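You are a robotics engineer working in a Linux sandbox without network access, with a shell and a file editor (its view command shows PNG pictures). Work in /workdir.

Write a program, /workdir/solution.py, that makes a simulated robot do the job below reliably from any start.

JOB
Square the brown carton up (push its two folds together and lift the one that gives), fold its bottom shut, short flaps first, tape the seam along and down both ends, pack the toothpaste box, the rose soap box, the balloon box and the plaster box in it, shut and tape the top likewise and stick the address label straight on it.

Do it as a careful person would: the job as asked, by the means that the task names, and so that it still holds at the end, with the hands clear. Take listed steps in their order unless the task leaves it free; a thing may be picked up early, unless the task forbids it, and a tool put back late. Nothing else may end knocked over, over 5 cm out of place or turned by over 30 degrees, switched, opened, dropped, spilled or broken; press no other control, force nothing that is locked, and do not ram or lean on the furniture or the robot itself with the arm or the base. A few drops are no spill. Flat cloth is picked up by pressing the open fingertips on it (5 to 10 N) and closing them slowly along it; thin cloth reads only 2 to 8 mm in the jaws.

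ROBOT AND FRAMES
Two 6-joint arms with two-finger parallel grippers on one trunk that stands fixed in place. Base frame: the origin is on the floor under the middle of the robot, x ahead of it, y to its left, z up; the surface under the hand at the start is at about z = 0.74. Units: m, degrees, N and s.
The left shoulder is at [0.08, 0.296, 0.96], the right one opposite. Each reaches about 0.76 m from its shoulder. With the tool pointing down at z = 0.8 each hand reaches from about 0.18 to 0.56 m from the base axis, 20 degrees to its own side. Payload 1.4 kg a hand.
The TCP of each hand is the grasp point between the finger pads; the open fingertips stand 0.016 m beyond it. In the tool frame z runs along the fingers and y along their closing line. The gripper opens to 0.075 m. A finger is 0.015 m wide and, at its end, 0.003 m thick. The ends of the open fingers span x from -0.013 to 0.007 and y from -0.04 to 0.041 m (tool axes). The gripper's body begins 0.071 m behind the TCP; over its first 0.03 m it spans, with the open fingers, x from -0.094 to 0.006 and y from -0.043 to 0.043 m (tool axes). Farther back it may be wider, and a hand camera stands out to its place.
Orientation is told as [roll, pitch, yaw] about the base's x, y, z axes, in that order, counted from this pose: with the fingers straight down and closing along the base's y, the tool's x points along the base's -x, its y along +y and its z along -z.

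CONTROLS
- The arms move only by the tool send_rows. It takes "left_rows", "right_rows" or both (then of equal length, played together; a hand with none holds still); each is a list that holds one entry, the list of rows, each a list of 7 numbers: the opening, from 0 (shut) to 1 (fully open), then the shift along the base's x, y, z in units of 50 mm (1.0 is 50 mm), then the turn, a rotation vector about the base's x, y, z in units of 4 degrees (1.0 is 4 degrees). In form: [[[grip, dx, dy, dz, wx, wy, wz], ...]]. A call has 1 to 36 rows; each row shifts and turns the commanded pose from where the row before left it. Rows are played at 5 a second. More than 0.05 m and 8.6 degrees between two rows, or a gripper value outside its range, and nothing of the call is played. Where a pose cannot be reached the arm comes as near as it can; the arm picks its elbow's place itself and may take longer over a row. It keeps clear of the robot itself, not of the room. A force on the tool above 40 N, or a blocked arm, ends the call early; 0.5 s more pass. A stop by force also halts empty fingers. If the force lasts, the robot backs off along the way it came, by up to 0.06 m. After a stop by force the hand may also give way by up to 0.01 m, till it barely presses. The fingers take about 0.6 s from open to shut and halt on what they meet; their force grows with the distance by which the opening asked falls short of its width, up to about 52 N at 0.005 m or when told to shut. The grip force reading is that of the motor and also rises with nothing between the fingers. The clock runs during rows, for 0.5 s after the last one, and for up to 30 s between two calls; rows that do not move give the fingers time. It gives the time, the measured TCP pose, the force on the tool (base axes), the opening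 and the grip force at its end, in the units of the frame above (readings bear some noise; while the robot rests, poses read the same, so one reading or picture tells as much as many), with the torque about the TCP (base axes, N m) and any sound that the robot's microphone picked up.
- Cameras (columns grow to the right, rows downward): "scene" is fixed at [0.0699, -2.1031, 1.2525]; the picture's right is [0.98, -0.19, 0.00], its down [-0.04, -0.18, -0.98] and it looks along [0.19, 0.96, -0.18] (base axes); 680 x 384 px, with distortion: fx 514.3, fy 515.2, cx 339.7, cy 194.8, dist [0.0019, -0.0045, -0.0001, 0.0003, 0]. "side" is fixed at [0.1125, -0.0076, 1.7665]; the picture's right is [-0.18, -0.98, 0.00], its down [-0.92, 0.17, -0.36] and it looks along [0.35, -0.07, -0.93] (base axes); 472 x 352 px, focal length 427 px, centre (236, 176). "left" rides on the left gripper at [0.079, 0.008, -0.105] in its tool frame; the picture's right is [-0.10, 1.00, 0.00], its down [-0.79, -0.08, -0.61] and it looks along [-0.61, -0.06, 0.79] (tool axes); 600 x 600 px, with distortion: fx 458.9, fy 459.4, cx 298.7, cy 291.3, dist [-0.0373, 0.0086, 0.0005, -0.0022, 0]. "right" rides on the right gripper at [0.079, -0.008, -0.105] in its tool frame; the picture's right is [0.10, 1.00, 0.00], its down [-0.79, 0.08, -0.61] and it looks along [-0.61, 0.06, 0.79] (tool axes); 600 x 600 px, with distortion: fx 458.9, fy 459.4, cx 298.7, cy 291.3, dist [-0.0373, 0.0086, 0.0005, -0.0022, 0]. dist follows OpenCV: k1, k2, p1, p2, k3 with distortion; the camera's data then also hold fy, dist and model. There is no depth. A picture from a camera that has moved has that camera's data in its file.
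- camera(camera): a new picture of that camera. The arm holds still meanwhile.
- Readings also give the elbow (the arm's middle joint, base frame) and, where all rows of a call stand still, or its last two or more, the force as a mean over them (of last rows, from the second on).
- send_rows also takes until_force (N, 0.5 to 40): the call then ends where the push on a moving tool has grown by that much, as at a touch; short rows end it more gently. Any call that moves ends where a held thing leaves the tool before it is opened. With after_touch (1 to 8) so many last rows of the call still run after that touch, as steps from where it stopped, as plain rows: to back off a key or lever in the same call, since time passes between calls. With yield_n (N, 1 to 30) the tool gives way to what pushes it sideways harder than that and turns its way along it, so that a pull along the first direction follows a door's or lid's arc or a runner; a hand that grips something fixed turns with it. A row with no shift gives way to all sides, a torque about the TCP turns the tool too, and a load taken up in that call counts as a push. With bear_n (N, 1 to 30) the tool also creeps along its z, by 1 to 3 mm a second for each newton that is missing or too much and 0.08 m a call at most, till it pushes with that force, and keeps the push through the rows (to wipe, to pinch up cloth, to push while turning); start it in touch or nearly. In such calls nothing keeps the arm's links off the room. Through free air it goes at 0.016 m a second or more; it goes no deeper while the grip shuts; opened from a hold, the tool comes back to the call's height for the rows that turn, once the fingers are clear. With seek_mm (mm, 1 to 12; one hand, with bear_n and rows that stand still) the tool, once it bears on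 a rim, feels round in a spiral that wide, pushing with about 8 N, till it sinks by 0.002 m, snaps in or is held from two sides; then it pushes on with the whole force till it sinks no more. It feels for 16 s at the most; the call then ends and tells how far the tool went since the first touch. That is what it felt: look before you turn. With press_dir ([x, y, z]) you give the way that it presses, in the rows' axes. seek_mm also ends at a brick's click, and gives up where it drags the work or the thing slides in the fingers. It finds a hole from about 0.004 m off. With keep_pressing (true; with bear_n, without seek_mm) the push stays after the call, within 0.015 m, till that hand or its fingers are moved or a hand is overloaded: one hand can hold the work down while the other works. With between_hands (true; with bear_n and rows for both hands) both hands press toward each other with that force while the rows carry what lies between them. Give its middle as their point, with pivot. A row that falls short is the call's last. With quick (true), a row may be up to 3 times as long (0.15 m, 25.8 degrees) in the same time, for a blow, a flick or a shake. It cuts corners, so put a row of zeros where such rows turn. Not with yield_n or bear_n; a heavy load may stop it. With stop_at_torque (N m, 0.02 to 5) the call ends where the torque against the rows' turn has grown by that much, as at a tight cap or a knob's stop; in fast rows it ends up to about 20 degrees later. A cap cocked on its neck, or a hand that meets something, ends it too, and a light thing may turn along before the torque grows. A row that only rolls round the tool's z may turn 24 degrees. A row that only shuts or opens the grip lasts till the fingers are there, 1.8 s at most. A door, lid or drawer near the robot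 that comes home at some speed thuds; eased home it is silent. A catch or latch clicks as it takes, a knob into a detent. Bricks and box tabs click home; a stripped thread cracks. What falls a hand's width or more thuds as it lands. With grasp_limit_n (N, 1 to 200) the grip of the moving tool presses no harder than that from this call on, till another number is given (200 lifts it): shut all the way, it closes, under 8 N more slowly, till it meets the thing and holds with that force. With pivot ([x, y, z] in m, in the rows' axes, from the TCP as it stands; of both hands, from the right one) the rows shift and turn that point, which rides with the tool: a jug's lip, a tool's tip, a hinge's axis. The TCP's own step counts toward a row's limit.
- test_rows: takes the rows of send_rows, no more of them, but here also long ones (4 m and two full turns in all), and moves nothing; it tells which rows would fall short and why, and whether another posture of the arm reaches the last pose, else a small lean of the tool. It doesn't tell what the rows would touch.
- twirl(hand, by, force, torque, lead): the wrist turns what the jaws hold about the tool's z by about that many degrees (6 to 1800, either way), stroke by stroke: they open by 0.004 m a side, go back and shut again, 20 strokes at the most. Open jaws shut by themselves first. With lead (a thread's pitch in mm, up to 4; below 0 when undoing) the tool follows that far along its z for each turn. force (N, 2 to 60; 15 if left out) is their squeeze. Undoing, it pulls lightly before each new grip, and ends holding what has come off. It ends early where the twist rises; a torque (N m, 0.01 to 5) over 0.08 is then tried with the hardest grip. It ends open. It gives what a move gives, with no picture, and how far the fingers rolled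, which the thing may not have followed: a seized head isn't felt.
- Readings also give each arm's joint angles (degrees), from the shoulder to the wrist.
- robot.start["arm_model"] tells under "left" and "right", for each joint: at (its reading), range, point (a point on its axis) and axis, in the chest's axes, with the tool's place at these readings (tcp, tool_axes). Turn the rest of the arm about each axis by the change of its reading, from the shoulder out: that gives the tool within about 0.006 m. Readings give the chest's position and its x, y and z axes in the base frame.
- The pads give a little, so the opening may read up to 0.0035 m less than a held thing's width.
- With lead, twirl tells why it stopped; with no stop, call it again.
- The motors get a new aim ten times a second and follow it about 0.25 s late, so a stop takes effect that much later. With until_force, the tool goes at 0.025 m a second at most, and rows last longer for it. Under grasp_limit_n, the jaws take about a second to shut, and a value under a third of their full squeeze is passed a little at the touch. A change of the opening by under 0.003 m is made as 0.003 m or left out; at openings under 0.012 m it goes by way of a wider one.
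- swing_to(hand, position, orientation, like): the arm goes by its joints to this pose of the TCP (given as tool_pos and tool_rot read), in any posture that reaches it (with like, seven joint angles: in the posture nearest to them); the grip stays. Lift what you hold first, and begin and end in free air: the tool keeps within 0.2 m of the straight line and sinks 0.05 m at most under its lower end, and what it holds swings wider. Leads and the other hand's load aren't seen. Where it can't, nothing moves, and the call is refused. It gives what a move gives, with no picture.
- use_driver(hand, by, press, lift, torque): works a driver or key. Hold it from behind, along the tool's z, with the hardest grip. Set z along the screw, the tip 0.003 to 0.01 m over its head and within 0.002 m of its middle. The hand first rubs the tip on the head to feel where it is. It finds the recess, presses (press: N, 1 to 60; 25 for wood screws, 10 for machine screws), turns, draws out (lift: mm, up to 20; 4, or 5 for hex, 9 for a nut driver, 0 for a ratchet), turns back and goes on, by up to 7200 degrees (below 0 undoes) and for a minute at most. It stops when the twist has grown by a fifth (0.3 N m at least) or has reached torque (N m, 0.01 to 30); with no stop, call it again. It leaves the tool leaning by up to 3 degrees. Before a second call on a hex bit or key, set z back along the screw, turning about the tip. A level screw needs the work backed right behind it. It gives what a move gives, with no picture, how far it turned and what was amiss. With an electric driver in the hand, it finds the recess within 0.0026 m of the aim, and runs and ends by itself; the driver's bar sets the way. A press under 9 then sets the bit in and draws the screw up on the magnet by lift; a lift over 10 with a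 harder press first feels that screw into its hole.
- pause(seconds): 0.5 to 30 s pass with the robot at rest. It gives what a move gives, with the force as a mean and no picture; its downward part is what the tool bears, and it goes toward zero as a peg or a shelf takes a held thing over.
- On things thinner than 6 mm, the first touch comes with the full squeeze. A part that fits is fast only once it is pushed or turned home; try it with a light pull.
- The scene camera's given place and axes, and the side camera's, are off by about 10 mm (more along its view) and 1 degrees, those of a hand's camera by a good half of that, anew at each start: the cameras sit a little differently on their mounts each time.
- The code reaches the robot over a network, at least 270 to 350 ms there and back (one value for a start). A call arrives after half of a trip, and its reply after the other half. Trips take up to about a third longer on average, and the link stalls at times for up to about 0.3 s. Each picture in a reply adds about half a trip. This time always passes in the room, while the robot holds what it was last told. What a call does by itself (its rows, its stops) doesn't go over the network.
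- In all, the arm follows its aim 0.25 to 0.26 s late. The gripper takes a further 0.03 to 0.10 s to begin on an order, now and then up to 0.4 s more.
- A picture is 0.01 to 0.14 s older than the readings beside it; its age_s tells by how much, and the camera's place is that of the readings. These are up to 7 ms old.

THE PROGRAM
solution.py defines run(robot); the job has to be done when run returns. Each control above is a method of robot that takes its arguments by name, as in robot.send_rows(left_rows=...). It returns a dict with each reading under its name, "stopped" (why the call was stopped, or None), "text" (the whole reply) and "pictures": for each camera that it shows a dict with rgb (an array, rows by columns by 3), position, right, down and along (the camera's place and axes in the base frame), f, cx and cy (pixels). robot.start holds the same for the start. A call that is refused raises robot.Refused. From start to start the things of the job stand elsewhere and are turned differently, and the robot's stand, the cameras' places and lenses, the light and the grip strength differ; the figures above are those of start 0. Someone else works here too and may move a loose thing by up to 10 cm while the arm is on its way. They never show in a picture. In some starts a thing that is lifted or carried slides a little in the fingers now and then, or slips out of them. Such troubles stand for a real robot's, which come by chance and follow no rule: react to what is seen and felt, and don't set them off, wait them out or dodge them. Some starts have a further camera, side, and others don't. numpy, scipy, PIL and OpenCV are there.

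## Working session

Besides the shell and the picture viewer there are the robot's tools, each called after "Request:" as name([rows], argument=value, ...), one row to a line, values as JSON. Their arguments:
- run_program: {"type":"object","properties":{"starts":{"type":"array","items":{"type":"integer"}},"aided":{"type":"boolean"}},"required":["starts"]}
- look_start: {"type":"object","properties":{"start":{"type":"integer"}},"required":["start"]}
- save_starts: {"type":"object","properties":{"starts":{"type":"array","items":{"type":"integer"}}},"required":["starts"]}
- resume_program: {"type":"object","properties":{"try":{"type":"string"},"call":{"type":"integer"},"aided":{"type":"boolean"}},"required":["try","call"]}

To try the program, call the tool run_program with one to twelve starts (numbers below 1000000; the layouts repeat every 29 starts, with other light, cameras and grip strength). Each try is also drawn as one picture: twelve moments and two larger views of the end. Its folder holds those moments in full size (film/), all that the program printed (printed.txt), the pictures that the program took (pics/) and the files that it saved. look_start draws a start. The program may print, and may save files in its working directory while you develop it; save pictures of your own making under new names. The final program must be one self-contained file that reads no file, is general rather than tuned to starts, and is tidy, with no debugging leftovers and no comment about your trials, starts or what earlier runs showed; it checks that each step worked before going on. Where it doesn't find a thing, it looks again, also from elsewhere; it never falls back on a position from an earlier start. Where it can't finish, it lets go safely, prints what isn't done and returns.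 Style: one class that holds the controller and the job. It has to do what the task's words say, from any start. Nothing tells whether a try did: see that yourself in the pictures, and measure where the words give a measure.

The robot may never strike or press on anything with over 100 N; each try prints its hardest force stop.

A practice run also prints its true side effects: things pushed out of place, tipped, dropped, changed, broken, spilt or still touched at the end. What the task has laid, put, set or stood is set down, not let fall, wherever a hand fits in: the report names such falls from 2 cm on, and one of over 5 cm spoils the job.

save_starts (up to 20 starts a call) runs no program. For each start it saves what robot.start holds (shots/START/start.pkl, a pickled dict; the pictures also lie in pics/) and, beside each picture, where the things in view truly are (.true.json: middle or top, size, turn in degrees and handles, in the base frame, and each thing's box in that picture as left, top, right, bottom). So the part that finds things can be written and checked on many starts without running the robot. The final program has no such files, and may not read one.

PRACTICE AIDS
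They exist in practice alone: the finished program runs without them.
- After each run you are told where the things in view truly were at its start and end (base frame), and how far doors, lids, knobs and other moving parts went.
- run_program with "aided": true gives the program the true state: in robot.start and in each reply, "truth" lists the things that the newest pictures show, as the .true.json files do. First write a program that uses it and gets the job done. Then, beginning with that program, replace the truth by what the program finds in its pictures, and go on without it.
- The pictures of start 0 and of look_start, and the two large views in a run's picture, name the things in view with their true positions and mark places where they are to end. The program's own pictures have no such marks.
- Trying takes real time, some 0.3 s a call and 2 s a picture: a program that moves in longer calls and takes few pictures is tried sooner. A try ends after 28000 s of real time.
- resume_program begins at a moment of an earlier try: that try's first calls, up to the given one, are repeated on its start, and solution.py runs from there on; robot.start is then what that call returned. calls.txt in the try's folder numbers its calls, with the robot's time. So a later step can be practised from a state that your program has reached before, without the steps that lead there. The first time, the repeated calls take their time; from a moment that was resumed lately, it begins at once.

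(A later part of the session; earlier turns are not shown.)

```bash
cd /workdir && ls && wc -l src/*.py dev/*.py v/*.py | tail -80 && cat mk.sh
```

```text
__pycache__
dev
mk.sh
mont.py
old
pics
rs.py
runs
shots
solution.py
src
start0
tmp
v
    63 src/dev.py
   193 src/p0.py
   146 src/p1.py
   271 src/p2.py
   216 src/p3.py
   158 src/p4.py
   150 src/p5.py
    26 dev/cam.py
    21 dev/e1.py
    17 dev/e10.py
    20 dev/e11.py
    16 dev/e12.py
    20 dev/e13.py
     6 dev/e14.py
     3 dev/e15.py
    21 dev/e16.py
    14 dev/e17.py
     2 dev/e18.py
    18 dev/e19.py
    23 dev/e2.py
     3 dev/e20.py
    15 dev/e21.py
    13 dev/e22.py
    15 dev/e23.py
    13 dev/e24.py
    10 dev/e25.py
    20 dev/e26.py
    11 dev/e27.py
    14 dev/e28.py
     4 dev/e29.py
    30 dev/e3.py
     4 dev/e30.py
     4 dev/e31.py
    12 dev/e32.py
     6 dev/e33.py
     8 dev/e34.py
    15 dev/e35.py
    21 dev/e36.py
     8 dev/e4.py
    27 dev/e5.py
    33 dev/e6.py
    33 dev/e7.py
     3 dev/e8.py
     5 dev/e9.py
     3 dev/f1.py
    34 dev/flip.py
    22 dev/g.py
    58 dev/kin.py
     4 dev/lab.py
    86 dev/lib.py
     3 dev/off.py
    36 dev/pack.py
    27 dev/q2.py
    61 dev/st.py
    21 dev/st2.py
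    40 dev/st3.py
    47 dev/st4.py
    33 dev/t.py
    36 dev/tape.py
    42 v/base.py
    56 v/design.py
    14 v/lay.py
    29 v/nb.py
    44 v/rep.py
    66 v/sim.py
     6 v/t1.py
    31 v/t2.py
    19 v/t3.py
    36 v/t4.py
     7 v/t5.py
    33 v/t6.py
    25 v/t7.py
     8 v/t8.py
    19 v/t9.py
   117 v/vis.py
  2794 total
#!/bin/bash
# ./mk.sh dev/eN.py ... : program parts + dev layer + experiment;  ./mk.sh final : the finished program
cd /workdir
if [ "$1" = final ]; then cat src/p[0-9]*.py src/run.py > solution.py; else cat src/p[0-9]*.py src/dev.py "$@" > solution.py; fi
python3 -m py_compile solution.py
```

```bash
cd /workdir && cat src/p0*.py src/p1*.py
```

```text
"""Erects, packs, tapes and labels a carton with two arms.

Poses are 4 x 4 matrices in the base frame; lengths are in metres and angles in degrees. Things are modelled as sets of
blocks, which serve both to find them in the hands' pictures and to keep the arms clear of them.
"""
import itertools
from types import SimpleNamespace

import cv2
import numpy as np
from scipy.optimize import least_squares
from scipy.spatial.transform import Rotation

X, Y, Z = np.eye(3)
TABLE = 0.74

HANDS = {'left': 1, 'right': -1}
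SHOULDERS = {h: np.array([0.06, 0.3 * side, 0.96]) for h, side in HANDS.items()}
DOWN = np.diag([-1.0, 1, -1, 1])
TIP = 0.016
JAW = 0.075
JOINT_RANGE = np.array([[-148, 173], [-88, 118], [2, 175], [-88, 88], [2, 178], [-118, 118]], float)
MOTOR_STIFFNESS = np.array([300, 400, 400, 14, 12, 11.0])
LINK_SAG = np.array([0.05, 0.05, 0.13, 0.4, 0.4, 0.4])
# What is to be expected of an arm's errors: six joint offsets, shift and turn of its camera, shift and tilt of its mount.
ARM_ERRORS = [0.6, 0.6, 0.6, 2.5, 2.5, 2.5, 0.004, 0.004, 0.009, 0.45, 0.45, 0.45, 0.006, 0.003, 0.003, 0.3, 0.6]
FINGER_BALLS = np.array([[0, 0.002, 0.011, 0.005], [-0.008, 0.004, -0.006, 0.011], [-0.02, 0.009, -0.029, 0.019],
                         [-0.055, 0.012, -0.048, 0.017], [-0.08, 0.012, -0.058, 0.014]])
PALM_BALLS = np.array([[x, y, -0.074, 0.019] for x in (-0.077, -0.044, -0.011) for y in (-0.03, 0, 0.03)]
                      + [[-0.044, 0, z, 0.034] for z in (-0.11, -0.145, -0.18)])
CAMERA_BALLS = np.array([[x, 0, -0.125, 0.012] for x in (0.005, 0.022, 0.039, 0.056)] + [[0.087, 0, -0.118, 0.022]])
# Joint angles from which either hand overlooks its half of the table, varied enough to reveal the arm's errors.
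SURVEY = [[20, 0, 140, -25, 60, -95], [45, -5, 140, 20, 130, -75], [40, -10, 105, 65, 80, 10], [15, 50, 50, 65, 45, -45],
          [30, 30, 80, 75, 135, -100], [-30, 0, 120, 75, 55, -70], [-30, 0, 120, 45, 55, 65]]
REST = np.array([-25, -25, 115, 45, 90, 0.0])

# Colour and size of each box, in the order of packing.
BOXES = {'toothpaste box': ('teal', (0.135, 0.038, 0.032)), 'rose soap box': ('pink', (0.082, 0.054, 0.03)),
         'balloon box': ('yellow', (0.072, 0.048, 0.036)), 'plaster box': ('blue', (0.078, 0.05, 0.026))}
LABEL = (0.114, 0.076, 0.0004)
FEEDER_TOP = 0.075
HANDLE, ROLL, ROLLER = np.array([[-0.0876, -0.018, 0.029], [0.037, 0.0093, 0.029], [0.1415, -0.0505, 0.029]])

# Hue, its spread, and the least and greatest strength of each colour, in logarithmic chroma.
COLOURS = {'teal': (185, 19, 0.35, 9), 'pink': (18, 32, 0.2, 9), 'yellow': (-81, 11, 0.45, 9), 'blue': (139, 27, 0.3, 9),
           'brown': (-57, 17, 0.24, 1.5), 'orange': (-70, 16, 0.7, 9), 'green': (214, 40, 0.06, 0.33),
           'white': (0, 180, 0, 0.075)}


# -------------------------------------------------------------------- geometry

def cos(a):
    return np.cos(np.radians(a))


def sin(a):
    return np.sin(np.radians(a))


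def length(v):
    return np.linalg.norm(v, axis=-1)


def unit(v):
    return np.asarray(v, float) / np.linalg.norm(v)


def cross(a, b):
    return a[..., [1, 2, 0]] * b[..., [2, 0, 1]] - a[..., [2, 0, 1]] * b[..., [1, 2, 0]]


def level(a):
    """The level unit vector with bearing a."""
    return np.array([cos(a), sin(a), 0.0])


def bearing(v):
    return np.degrees(np.arctan2(v[1], v[0]))


def wrap(a, period=360):
    return (a + period / 2) % period - period / 2


def pose(p=(0, 0, 0), R=np.eye(3)):
    T = np.eye(4)
    T[:3, :3], T[:3, 3] = R, p
    return T


def spun(vector):
    return cv2.Rodrigues(np.radians(vector))[0]


def turn(axis, a, about=(0, 0, 0)):
    """The rotation by a about an axis through a point."""
    R = spun(unit(axis) * a)
    return pose(about - R @ np.asarray(about, float), R)


def on_table(x, y, yaw):
    return pose((x, y, TABLE)) @ turn(Z, yaw)


def raised(T, height):
    return pose(height * Z) @ T


def aimed(p, z, x=None, y=None):
    """The pose at p with this z axis and its x or y axis as near as may be to the one given."""
    z = unit(z)
    x = unit(cross(y, z) if x is None else x - z * (x @ z))
    return pose(p, np.column_stack([x, cross(z, x), z]))


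def tip_at(p, z, x=None, y=None):
    """The tool pose with the fingertips at p."""
    return aimed(p, z, x, y) @ pose(-TIP * Z)


def apply(T, points):
    return np.asarray(points, float) @ T[:3, :3].T + T[:3, 3]


def step(A, B):
    """Shift and rotation vector that lead from pose A to pose B."""
    return B[:3, 3] - A[:3, 3], Rotation.from_matrix(B[:3, :3] @ A[:3, :3].T).as_rotvec(degrees=True)


def close_to(A, B, distance, angle):
    shift, spin = step(A, B)
    return length(shift) < distance and length(spin) < angle


def blend(A, B, k):
    shift, spin = step(A, B)
    return pose(A[:3, 3] + k * shift, spun(k * spin) @ A[:3, :3])


inverse = np.linalg.inv


def block(T, size, at=(0, 0, 0)):
    """A cuboid, as the map from the unit cube."""
    return T @ pose(at, np.diag(size))


def disc(T, radius, height, at):
    return [block(T @ pose(at) @ turn(Z, a), (1.954 * radius, 0.523 * radius, height)) for a in range(0, 180, 30)]


def spots(blocks, pitch, fill=1.0):
    """Points that fill the blocks, or that share of them, about `pitch` apart."""
    rows = lambda size: np.linspace(-fill / 2, fill / 2, int(size / pitch) + 2) if size > 0.006 else [0]
    return np.vstack([apply(B, grid(*map(rows, length(B[:3, :3].T)))) for B in blocks])


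def grid(*axes):
    return np.array(list(itertools.product(*axes)))


def balls_at(points, radius):
    return np.column_stack([points, np.broadcast_to(radius, len(points))])


def moved(T, balls):
    return balls_at(apply(T, balls[:, :3]), balls[:, 3])


def gap(balls, others):
    """The least distance between two sets of balls."""
    return (length(balls[:, None, :3] - others[:, :3]) - balls[:, 3:] - others[:, 3]).min()


def clearance(balls, blocks):
    """The least distance from balls to blocks."""
    size = np.linalg.norm(blocks[:, :3, :3], axis=1)[:, None]
    out = np.abs((balls[:, :3] - blocks[:, None, :3, 3]) @ blocks[:, :3, :3]) / size - size / 2
    return (length(np.maximum(out, 0)) + np.minimum(out.max(2), 0) - balls[:, 3]).min()


def carton_blocks(K, shear, upper, lower):
    """The carton's panels: z along the tube, y along its long walls, and flaps in the order far, left, near, right."""
    across, blocks = 0.085 * level(-shear), []
    for k, (middle, facing) in enumerate(((across, 0), (0.12 * Y, 90 - shear), (-across, 180), (-0.12 * Y, 270 - shear))):
        wall, (width, height) = K @ pose(middle) @ turn(Z, facing) @ pose(0.00175 * X), ((0.24, 0.101), (0.17, 0.094))[k % 2]
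        blocks.append(block(wall, (0.0035, width, height)))
        for end, angles in ((0, upper), (180, lower)):
            hinge = wall @ turn(X, end) @ pose(height / 2 * Z) @ turn(Y, -angles[k])
            blocks.append(block(hinge, (0.0035, width - 0.006, 0.0855), 0.04275 * Z))
    return np.array(blocks)


# -------------------------------------------------------------------- pictures

CUBE_EDGES = [np.roll([[a, b, -0.5], [a, b, 0.5]], k, 1) for k in range(3) for a in (-0.5, 0.5) for b in (-0.5, 0.5)]


def chroma(rgb):
    logs = np.log(rgb + 4)
    return logs[..., ::2] - logs[..., 1:2]


def develop(picture):
    """A picture with a mask for each colour; the green table sets its white balance."""
    rgb = cv2.GaussianBlur(np.asarray(picture['rgb'], np.float32), (0, 0), 0.7)
    c, light = chroma(cv2.GaussianBlur(rgb, (0, 0), 0.8)), rgb.max(-1)
    table = c[(np.abs(c.sum(-1) + 0.26) < 0.13) & (np.abs(c[..., 0] - c[..., 1]) < 0.16) & (light > 90)]
    c -= (np.median(table[::7], 0) if len(table) > 8000 else (-0.1, -0.12)) + np.array([0.12, 0.08])
    hue, strength = np.degrees(np.arctan2(c[..., 1], c[..., 0])), length(c)
    masks = {name: (np.abs(wrap(hue - mid)) < spread) & (low < strength) & (strength < high) 
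             & (light > (150 if name == 'white' else 55)) for name, (mid, spread, low, high) in COLOURS.items()}
    masks['dark'] = (light < 55) | (light < 95) & (strength < 0.45) & ~(masks['green'] & (light > 70))
    axes = Rotation.from_matrix(np.column_stack([picture[k] for k in ('right', 'down', 'along')])).as_matrix()
    return SimpleNamespace(rgb=rgb, masks=masks, camera=pose(picture['position'], axes),
                           f=np.array([picture['f'], picture.get('fy', picture['f'])]),
                           centre=np.array([picture['cx'], picture['cy']]), dist=picture.get('dist', np.zeros(5)))


def project(view, points):
    """Pixels of points given in the camera's frame; outside the picture for points that it cannot show."""
    xy = points[..., :2] / np.maximum(points[..., 2:], 1e-3)
    x, y = xy[..., :1], xy[..., 1:]
    r2, (k1, k2, p1, p2, k3) = x * x + y * y, view.dist
    bent = xy * (1 + r2 * (k1 + r2 * (k2 + r2 * k3)) + 2 * (p1 * y + p2 * x)) + r2 * (p2, p1)
    return np.where(r2 < 1.2, bent * view.f + view.centre, -99).astype(np.float32)


def sample(image, pixels, outside=0):
    """The image at a table of pixels."""
    return cv2.remap(image.astype(np.float32, copy=False), pixels, None, cv2.INTER_LINEAR, borderValue=(outside,) * 3)


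def unclear(view, colour):
    """Where a picture does not tell whether a thing of this colour ends: on the dark robot and on the thing's other parts."""
    masks, others = view.masks, {'brown': 'dark', 'orange': 'blue', 'white': 'robot'}
    return masks['robot' if colour in ('white', 'black') else 'dark'] | masks[others.get(colour, 'white')]


def evidence(view, colour, points):
    """For a table of points in the base frame: 1 where the picture shows the colour, -1 where it shows the bare table."""
    return sample(1.0 * view.masks[colour] - view.masks['green'], project(view, apply(inverse(view.camera), points)))


def covered(view, blocks):
    """The part of a picture that these blocks take up, generously."""
    cover = np.zeros(view.rgb.shape[:2], np.uint8)
    for B in inverse(view.camera) @ blocks:
        pixels = project(view, spots([B], 0.02))
        pixels = pixels[(pixels != -99).all(1)].astype(np.int32)
        if len(pixels):
            cv2.fillConvexPoly(cover, cv2.convexHull(pixels), 1)
    return cv2.dilate(cover, np.ones((9, 9))) > 0


def without(view, blocks):
    """A view in which these blocks count as dark, so that their colours are not taken for another thing's."""
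    cover = covered(view, blocks)
    masks = {name: mask | cover if name == 'dark' else mask & ~cover for name, mask in view.masks.items()}
    return SimpleNamespace(**{**vars(view), 'masks': masks})


def hidden(rays, blocks, reach=np.inf):
    """Which rays from the origin meet a block within `reach` times their length."""
    into = inverse(blocks)
    along = np.einsum('kij,nj->nki', into[:, :3, :3], rays) + 1e-12
    ends = (np.array([-0.5, 0.5])[:, None, None, None] - into[:, :3, 3]) / along
    return (np.maximum(ends.min(0).max(-1), 0) < np.minimum(ends.max(0).min(-1), reach)).any(1)


def placed(blocks, index, places):
    return np.einsum('nij,nj->ni', blocks[index, :3, :3], places) + blocks[index, :3, 3]


def edges(view, blocks, colour, radius):
    """Matches the outline of blocks (in the camera's frame) with the border of a colour, within `radius` pixels.

    Returns for each match the block, the place on it, and the normal of the plane of sight that it should lie in.
    """
    outline = []
    for i, (B, eye) in enumerate(zip(blocks, inverse(blocks)[:, :3, 3])):
        for ends in CUBE_EDGES:
            if (ends.sum(0) * eye > 0.5).sum() == 1:
                a, b = apply(B, ends)
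                normal, n = unit(cross(a, b)), int(length(b - a) / 0.006 + 0.4)
                normal *= -np.sign(normal @ B[:3, 3])
                outline += [(i, *(ends[0] + (k + 0.5) / n * (ends[1] - ends[0])), *normal) for k in range(n)]
    outline = np.reshape(outline, (-1, 7))
    rays = placed(blocks, outline[:, 0].astype(int), outline[:, 1:4])
    rays /= length(rays)[:, None]
    keep = (project(view, rays) > 0).all(1) & ~hidden(rays + 2 * outline[:, 4:] / view.f[0], blocks)
    index, places, out, rays = outline[keep, 0].astype(int), outline[keep, 1:4], outline[keep, 4:], rays[keep]
    if not keep.any():
        return index, places, out
    steps = np.arange(-radius - 4, radius + 5)
    pixels = project(view, rays[:, None] + steps[:, None] * out[:, None] / view.f[0])
    own, other = sample(view.masks[colour], pixels), 1 - sample(view.masks[colour] | unclear(view, colour), pixels, 1)
    border = np.min([own[:, :-8], own[:, 1:-7], other[:, 7:-1], other[:, 8:]], 0) > 0.7
    first, rows = np.argmin(np.where(border, np.abs(steps[4:-4]), 1e3), 1), np.arange(len(index))[:, None]
    middle = np.clip(first + own[rows, first[:, None] + np.arange(9)].sum(1).astype(int), 3, len(steps) - 4)
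    across = sample(view.rgb, pixels)[rows, middle[:, None] + np.arange(-3, 4)]
    across -= across[:, -1:]
    share = np.einsum('nkc,nc->nk', across, across[:, 0]) / (length(across[:, :1]) ** 2 + 1e-6)
    offset, keep = steps[middle] - 3.5 + np.clip(share, 0, 1).sum(1), border.any(1)
    return index[keep], places[keep], (out - offset[:, None] / view.f[0] * rays)[keep]


def fit(views, model, spread, radii, start=()):
    """Fits model(x), which gives the cameras' poses and a list of (colour, blocks), to the colour borders in the views.

    x is expected within `spread` of zero; `start` is a guess at its first entries. Returns x, its uncertainty and the
    number of matches that agree with it.
    """
    spread = np.asarray(spread, float)
    x, nudges = np.r_[start, np.zeros(len(spread) - len(start))] / spread, 1e-3 * np.eye(len(spread))

    def misses(x):
        cameras, parts = model(x * spread)
        cameras, rows = inverse(cameras), [np.zeros(0)]
        for i, j, (index, places, normals) in matches:
            points = apply(cameras[i], placed(parts[j][1], index, places))
            rows.append(views[i].f[0] * (points * normals).sum(1) / length(points))
        return np.concatenate(rows)

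    for radius in radii:
        cameras, parts = model(x * spread)
        matches = [(i, j, edges(view, inverse(cameras[i]) @ blocks, colour, radius))
                   for i, view in enumerate(views) for j, (colour, blocks) in enumerate(parts)]
        matches = [match for match in matches if len(match[2][0])]
        miss, change, scale = misses(x), np.zeros(len(x)), radius / 4
        slopes = np.column_stack([(misses(x + nudge) - miss) / 1e-3 for nudge in nudges])
        for _ in range(8):
            weights = 1 / (scale ** 2 + (miss + slopes @ change) ** 2) / 9
            doubt = inverse(slopes.T * weights @ slopes + np.eye(len(x)))
            change = -doubt @ (slopes.T * weights @ miss + x)
        x += change
    return x * spread, np.sqrt(np.diag(doubt)) * spread, (np.abs(miss + slopes @ change) < 1.5).sum()
```

```bash
cd /workdir && cat src/p2*.py
```

```text
class Packer:
    def __init__(self, robot):
        self.robot, self.reading = robot, robot.start
        self.random = np.random.default_rng(0)
        self.errors, self.offsets = np.zeros(34), {h: np.zeros(6) for h in HANDS}
        self.bases, self.mounts = {h: np.eye(4) for h in HANDS}, {h: np.eye(4) for h in HANDS}
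        self.held = {h: None for h in HANDS}
        self.opening = {h: min(1.0, self.width(h) / JAW) for h in HANDS}
        self.aim, self.sent, self.lens = {}, {}, {}
        self.places, self.sizes = {}, {name: size for name, (_, size) in BOXES.items()}
        self.carton = SimpleNamespace(lying=True, shear=87.7, upper=np.zeros(4), lower=np.zeros(4))
        self.table = SimpleNamespace(near=0.15, far=0.8, right=-0.75, left=0.75)
        self.furniture = [block(pose((0, 0, 0.8)), (0.3, 0.8, 0.18)), block(pose((0, 0, 1.2)), (0.16, 0.12, 0.8))]
        for h in HANDS:
            self.rebase(h)

    # ---------------------------------------------------------------- kinematics

    def joints(self, h, T):
        """The joint angles for a tool pose; the elbow's is less than 14 where the pose is too far away."""
        T = inverse(self.bases[h]) @ T
        side, x, z = HANDS[h], T[:3, 0], T[:3, 2]
        wrist = T[:3, 3] - 0.1664 * z - 0.044 * x - SHOULDERS[h]
        out = level(bearing(wrist))
        pitch = wrap(bearing((z[2], z @ out)) - 90) + 90
        r, up = wrist @ out - 0.02 - 0.074 * sin(pitch), wrist[2] - 0.074 * cos(pitch)
        bend = np.degrees(np.arccos(np.clip((r * r + up * up - 0.264 ** 2 - 0.2522 ** 2) / (2 * 0.264 * 0.2522), -1, 1)))
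        shoulder = bearing((up, r)) - bearing((0.264 + 0.2522 * cos(bend), 0.2522 * sin(bend)))
        x0 = cos(pitch) * out - sin(pitch) * Z
        return np.array([-side * bearing(out), shoulder, bend + 13.76, pitch - shoulder - bend - 13.76,
                         90 + side * np.degrees(np.arcsin(np.clip(z @ cross(Z, out), -1, 1))),
                         -side * bearing((x @ x0, z @ cross(x0, x)))])

    @staticmethod
    def nominal(h, q):
        """Tool pose, points on the six joint axes and those axes, for joint angles q, as the robot reckons them."""
        side, out = HANDS[h], level(-HANDS[h] * q[0])
        across, link = cross(Z, out), lambda a: sin(a) * out + cos(a) * Z
        shoulder = SHOULDERS[h] + 0.02 * out
        elbow = shoulder + 0.264 * link(q[1])
        forearm = elbow + 0.2522 * link(q[1] + q[2] - 13.76)
        ahead, x0 = link(q[1] + q[2] + q[3]), link(q[1] + q[2] + q[3] + 90)
        wrist = forearm + 0.074 * ahead
        z = sin(q[4]) * ahead - side * cos(q[4]) * across
        x = cos(q[5]) * x0 - side * sin(q[5]) * cross(z, x0)
        return (pose(wrist + 0.1664 * z + 0.044 * x, np.column_stack([x, cross(z, x), z])),
                np.array([SHOULDERS[h], shoulder, elbow, forearm, wrist, wrist]),
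                np.array([-side * Z, across, across, across, -side * x0, -side * z]))

    def chain(self, h, q):
        """The same for the arm as it is truly mounted."""
        (T, points, axes), B = self.nominal(h, q), self.bases[h]
        return B @ T, apply(B, points), axes @ B[:3, :3].T

    def limits(self, h):
        low, high = JOINT_RANGE.T + self.offsets[h]
        return np.maximum(low, (-999, -999, 26, -999, -999, -999)), high

    def margin(self, h, *poses):
        """The least distance of any joint from its limits in these poses; negative where one is out of reach."""
        (low, high), q = self.limits(h), np.array([self.joints(h, T) for T in poses])
        return min((q - low).min(), (high - q).min())

    def reachable(self, h, T):
        """The joint angles for T, or for the nearest pose that the arm can take; the place counts most."""
        q, (low, high) = self.joints(h, T), self.limits(h)
        if min((q - low).min(), (high - q).min()) >= 1.5:
            return q

        def miss(angles):
            shift, spin = step(self.chain(h, angles)[0], T)
            return np.r_[1500 * shift, spin]
        return least_squares(miss, np.clip(q, low + 1.6, high - 1.6), bounds=(low + 1.5, high - 1.5), max_nfev=25).x

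    def weights(self, h, q):
        """The torques that the arm's own weight and that of its load put on the joints."""
        T, points, axes = self.chain(h, q)
        torque = lambda at, weight: cross(axes, at - points)[:, 2] * -weight
        own = torque(apply(T, (-0.035, 0, -0.11)), 7.8)
        for k, weight in ((1, 14.7), (2, 9.8), (3, 3.9)):
            own += torque((points[k] + points[k + 1]) / 2, weight) * (np.arange(6) <= k)
        held = self.held[h]
        return own, torque(apply(T @ held.pose, (0.02, 0, 0)), held.weight) if held else np.zeros(6)

    def motors(self, h):
        return np.delete(self.reading[h + '_joint angles'], 2)

    def tool(self, h):
        """Where the tool truly is: the motors' readings, corrected for their offsets and for the sag of the links."""
        q = self.motors(h) + self.offsets[h]
        return self.chain(h, q + LINK_SAG * sum(self.weights(h, q)))[0]

    def command(self, h, T):
        """The pose to ask of the robot for the tool to come to rest at T."""
        q = self.reachable(h, T)
        own, load = self.weights(h, q)
        q = q - self.offsets[h] - LINK_SAG * (own + load) - np.degrees(load / MOTOR_STIFFNESS)
        return self.nominal(h, np.clip(q, *(JOINT_RANGE + (0.5, -0.5)).T))[0]

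    def pushing(self, h, K, T, force=(0, 0, 0), at=TIP * Z):
        """The aim under which the soft arm rests at T while it pushes with this force, both given in the frame K."""
        q = self.reachable(h, K @ T)
        T, points, axes = self.chain(h, q)
        torques = cross(axes, apply(T, at) - points) @ K[:3, :3] @ force
        return self.chain(h, q + np.degrees(torques / MOTOR_STIFFNESS))[0]

    def body(self, h, q, opening=None):
        """Balls (x, y, z, radius) that fill the fingers (the first ten), the hand, the arm and the camera (the last five)."""
        finger = FINGER_BALLS + (0, JAW / 2 * (self.opening[h] if opening is None else opening), 0, 0)
        T, (_, shoulder, elbow, forearm, wrist, _), axes = self.chain(h, q)
        knee = elbow + 0.06 * cross(unit(forearm - elbow), axes[1])
        return np.vstack([moved(T, np.stack([finger, finger * (1, -1, 1, 1)], 1).reshape(-1, 4)), moved(T, PALM_BALLS),
                          balls_at([wrist + 0.06 * HANDS[h] * axes[4], forearm, elbow], (0.036, 0.04, 0.048)),
                          balls_at(np.linspace(knee, forearm, 7)[1:-1], 0.032),
                          balls_at(np.linspace(shoulder, elbow, 6)[1:-1], 0.042), moved(T, CAMERA_BALLS)])

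    def bulk(self, h, q=None, opening=None):
        """The balls of an arm and of what it holds, by default as it stands."""
        q = self.joints(h, self.tool(h)) if q is None else q
        balls, held = self.body(h, q, opening), self.held[h]
        return np.vstack([balls, moved(self.chain(h, q)[0] @ held.pose, held.balls)]) if held else balls

    # ---------------------------------------------------------------- motion

    @staticmethod
    def other(h):
        return 'left' if h == 'right' else 'right'

    def fingertip(self, h):
        return apply(self.tool(h), TIP * Z)

    def force(self, h):
        return np.array(self.reading[h + '_force'])

    def width(self, h):
        return self.reading[h + '_gripper_width']

    def rebase(self, h):
        """Takes the place where a free hand has come to rest for its aim."""
        self.aim[h] = self.tool(h)
        self.sent[h] = self.command(h, self.aim[h])

    def play(self, paths, **options):
        """Sends lists of (aim, opening), one list a hand. Returns False where they end at a touch that was asked for."""
        sent, rows = {h: self.sent[h] for h in paths}, []
        for goals in zip(*paths.values()):
            ends = {h: self.command(h, T) for h, (T, _) in zip(paths, goals)}
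            steps = {h: step(sent[h], ends[h]) for h in paths}
            n = int(max(max(length(shift) / 0.049, length(spin) / 8.5) for shift, spin in steps.values())) + 1
            rows += n * [{h: [float(v) for v in (opening, *(steps[h][0] / n / 0.05), *(steps[h][1] / n / 4))]
                          for h, (_, opening) in zip(paths, goals)}]
            sent = ends
        for first in range(0, len(rows), 36):
            self.reading = self.robot.send_rows(**{h + '_rows': [[row[h] for row in rows[first:first + 36]]] for h in paths},
                                                **options)
            if self.reading['stopped']:
                for h in HANDS:
                    self.aim[h], self.sent[h] = self.tool(h), self.nominal(h, self.motors(h))[0]
                self.opening.update({h: rows[first][h][0] for h in paths})
                if 'as much as was asked' in self.reading['stopped']:
                    return False
                raise RuntimeError(self.reading['stopped'])
        for h, path in paths.items():
            (self.aim[h], self.opening[h]), self.sent[h] = path[-1], sent[h]
            if h + ' hand out of reach' in self.reading['text']:
                self.rebase(h)
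        return True

    def move(self, left=None, right=None, speed=0.03, spin=7, **options):
        """Moves along straight lines, by at most `speed` and `spin` a row.

        A hand's goal is a pose, a (pose, opening), or a list of such, which the hands pass together.
        """
        goals = {h: g if isinstance(g, list) else [g] for h, g in zip(HANDS, (left, right)) if g is not None}
        paths = {h: [(self.aim[h], self.opening[h])] for h in goals}
        for i in range(max(map(len, goals.values()))):
            leg = {}
            for h, way in goals.items():
                goal, (start, opening) = way[min(i, len(way) - 1)], paths[h][-1]
                leg[h] = (start, *goal) if isinstance(goal, tuple) else (start, goal, opening)
            n = int(max(length(d) / limit for A, B, _ in leg.values() for d, limit in zip(step(A, B), (speed, spin))) + 0.999) or 1
            for h, (A, B, opening) in leg.items():
                paths[h] += [(blend(A, B, k / n), opening) for k in range(1, n + 1)]
        return self.play({h: path[1:] for h, path in paths.items()}, **options)

    def go(self, h, goal, **options):
        return self.move(**{h: goal}, **options)

    def set_jaws(self, h, opening, **options):
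        self.play({h: [(self.aim[h], opening)] * 2}, **options)

    def grip(self, h, width, force):
        """Shuts the jaws. Returns whether there is something of about this width between them."""
        self.set_jaws(h, 0, grasp_limit_n=force)
        return abs(self.width(h) - width + 0.001) < 0.003 + 0.08 * width

    def feel(self, h, T, force):
        """Moves toward T till something stops the hand. Returns how far from T that is."""
        for _ in range(5):
            before = self.fingertip(h)
            if self.go(h, T, speed=0.004, until_force=force) or length(self.fingertip(h) - before) < 0.002:
                break
        return length(step(self.tool(h), T)[0])

    def roominess(self, h, blocks, opening=None):
        """A function of an arm's joint angles: how far it then is from the blocks and from the other arm."""
        others = self.bulk(self.other(h))

        def room(q):
            balls = self.bulk(h, q, opening)
            return min(clearance(balls, blocks), gap(balls, others) - 0.01, (balls[:, 2] - balls[:, 3]).min() - TABLE)
        return room

    def route(self, h, start, goal, room):
        """Joint angles that lead from start to goal through free air, or None."""
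        ends, (low, high) = [(q, room(q) - 0.002) for q in (start, goal)], self.limits(h)
        span = lambda a, b: length((a - b) * (1, 1, 0.8, 0.5, 0.5, 0.25))
        free = lambda q: room(q) >= min(0.025, *(had + 0.001 * span(q, end) for end, had in ends))
        clear = lambda a, b: all(map(free, self.random.permutation(np.linspace(a, b, int(span(a, b) / 2) + 3)[1:-1])))
        if clear(start, goal):
            return [start, goal]
        trees, found = ([[start]], [[goal]]), []
        for attempt in range(900):
            q = start + (goal - start) * self.random.uniform(-0.1, 1.1) + self.random.normal(0, 8 + attempt / 12, 6)
            q = np.clip(q, low + 4, high - 4)
            if free(q):
                ways = [next((way + [q] for way in sorted(tree, key=lambda way: span(way[-1], q))[:3] if clear(way[-1], q)), None)
                        for tree in trees]
                if all(ways):
                    found.append(ways[0] + ways[1][-2::-1])
                for tree, way in zip(trees, ways):
                    tree += [way] if way else []
            if found and attempt + 20 * len(found) > 70:
                return min(found, key=lambda way: sum(map(span, way, way[1:])))

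    def travel(self, h, T, opening=None, blocks=None):
        """Takes a hand to a pose round whatever is in its way."""
        opening = self.opening[h] if opening is None else opening
        blocks = self.obstacles() if blocks is None else blocks
        start, goal = self.reachable(h, self.aim[h]), self.reachable(h, T)
        way = self.route(h, start, goal, self.roominess(h, blocks, max(opening, self.opening[h])))
        if way is None:
            raise RuntimeError(f'no free way for the {h} hand')
        path, pace = [], 0.7 if self.held[h] else 1
        for a, b in zip(way, way[1:]):
            poses = [self.chain(h, q)[0] for q in np.linspace(a, b, 11)]
            n = max(length(d) / limit for A, B in zip(poses, poses[1:]) for d, limit in zip(step(A, B), (0.0044, 0.8)))
            path += [(self.chain(h, q)[0], opening) for q in [*np.linspace(a, b, int(n / pace) + 2)[1:], b]]
        self.play({h: path})

    def retire(self, *hands):
        for h in hands:
            self.travel(h, self.chain(h, REST)[0])

    def bring(self, **goals):
        """Takes hands to their (pose, opening) while neither is at work, so that each may make room for the other."""
        for h, (T, opening) in goals.items():
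            if gap(self.bulk(h, self.reachable(h, T), opening), self.bulk(self.other(h))) < 0.05:
                self.retire(self.other(h))
        for h, (T, opening) in goals.items():
            self.travel(h, T, opening)

    def ease(self, h, poses, blocks, opening=None):
        """How well an arm can take these poses: its least room, or its joints' least margin at a millimetre a degree."""
        least = self.margin(h, *poses) / 1000
        for T in poses:
            if least > -0.03:
                balls = self.body(h, self.joints(h, T), opening)
                least = min(least, clearance(balls, blocks), (balls[4:, 2] - balls[4:, 3]).min() - TABLE)
        return least
```

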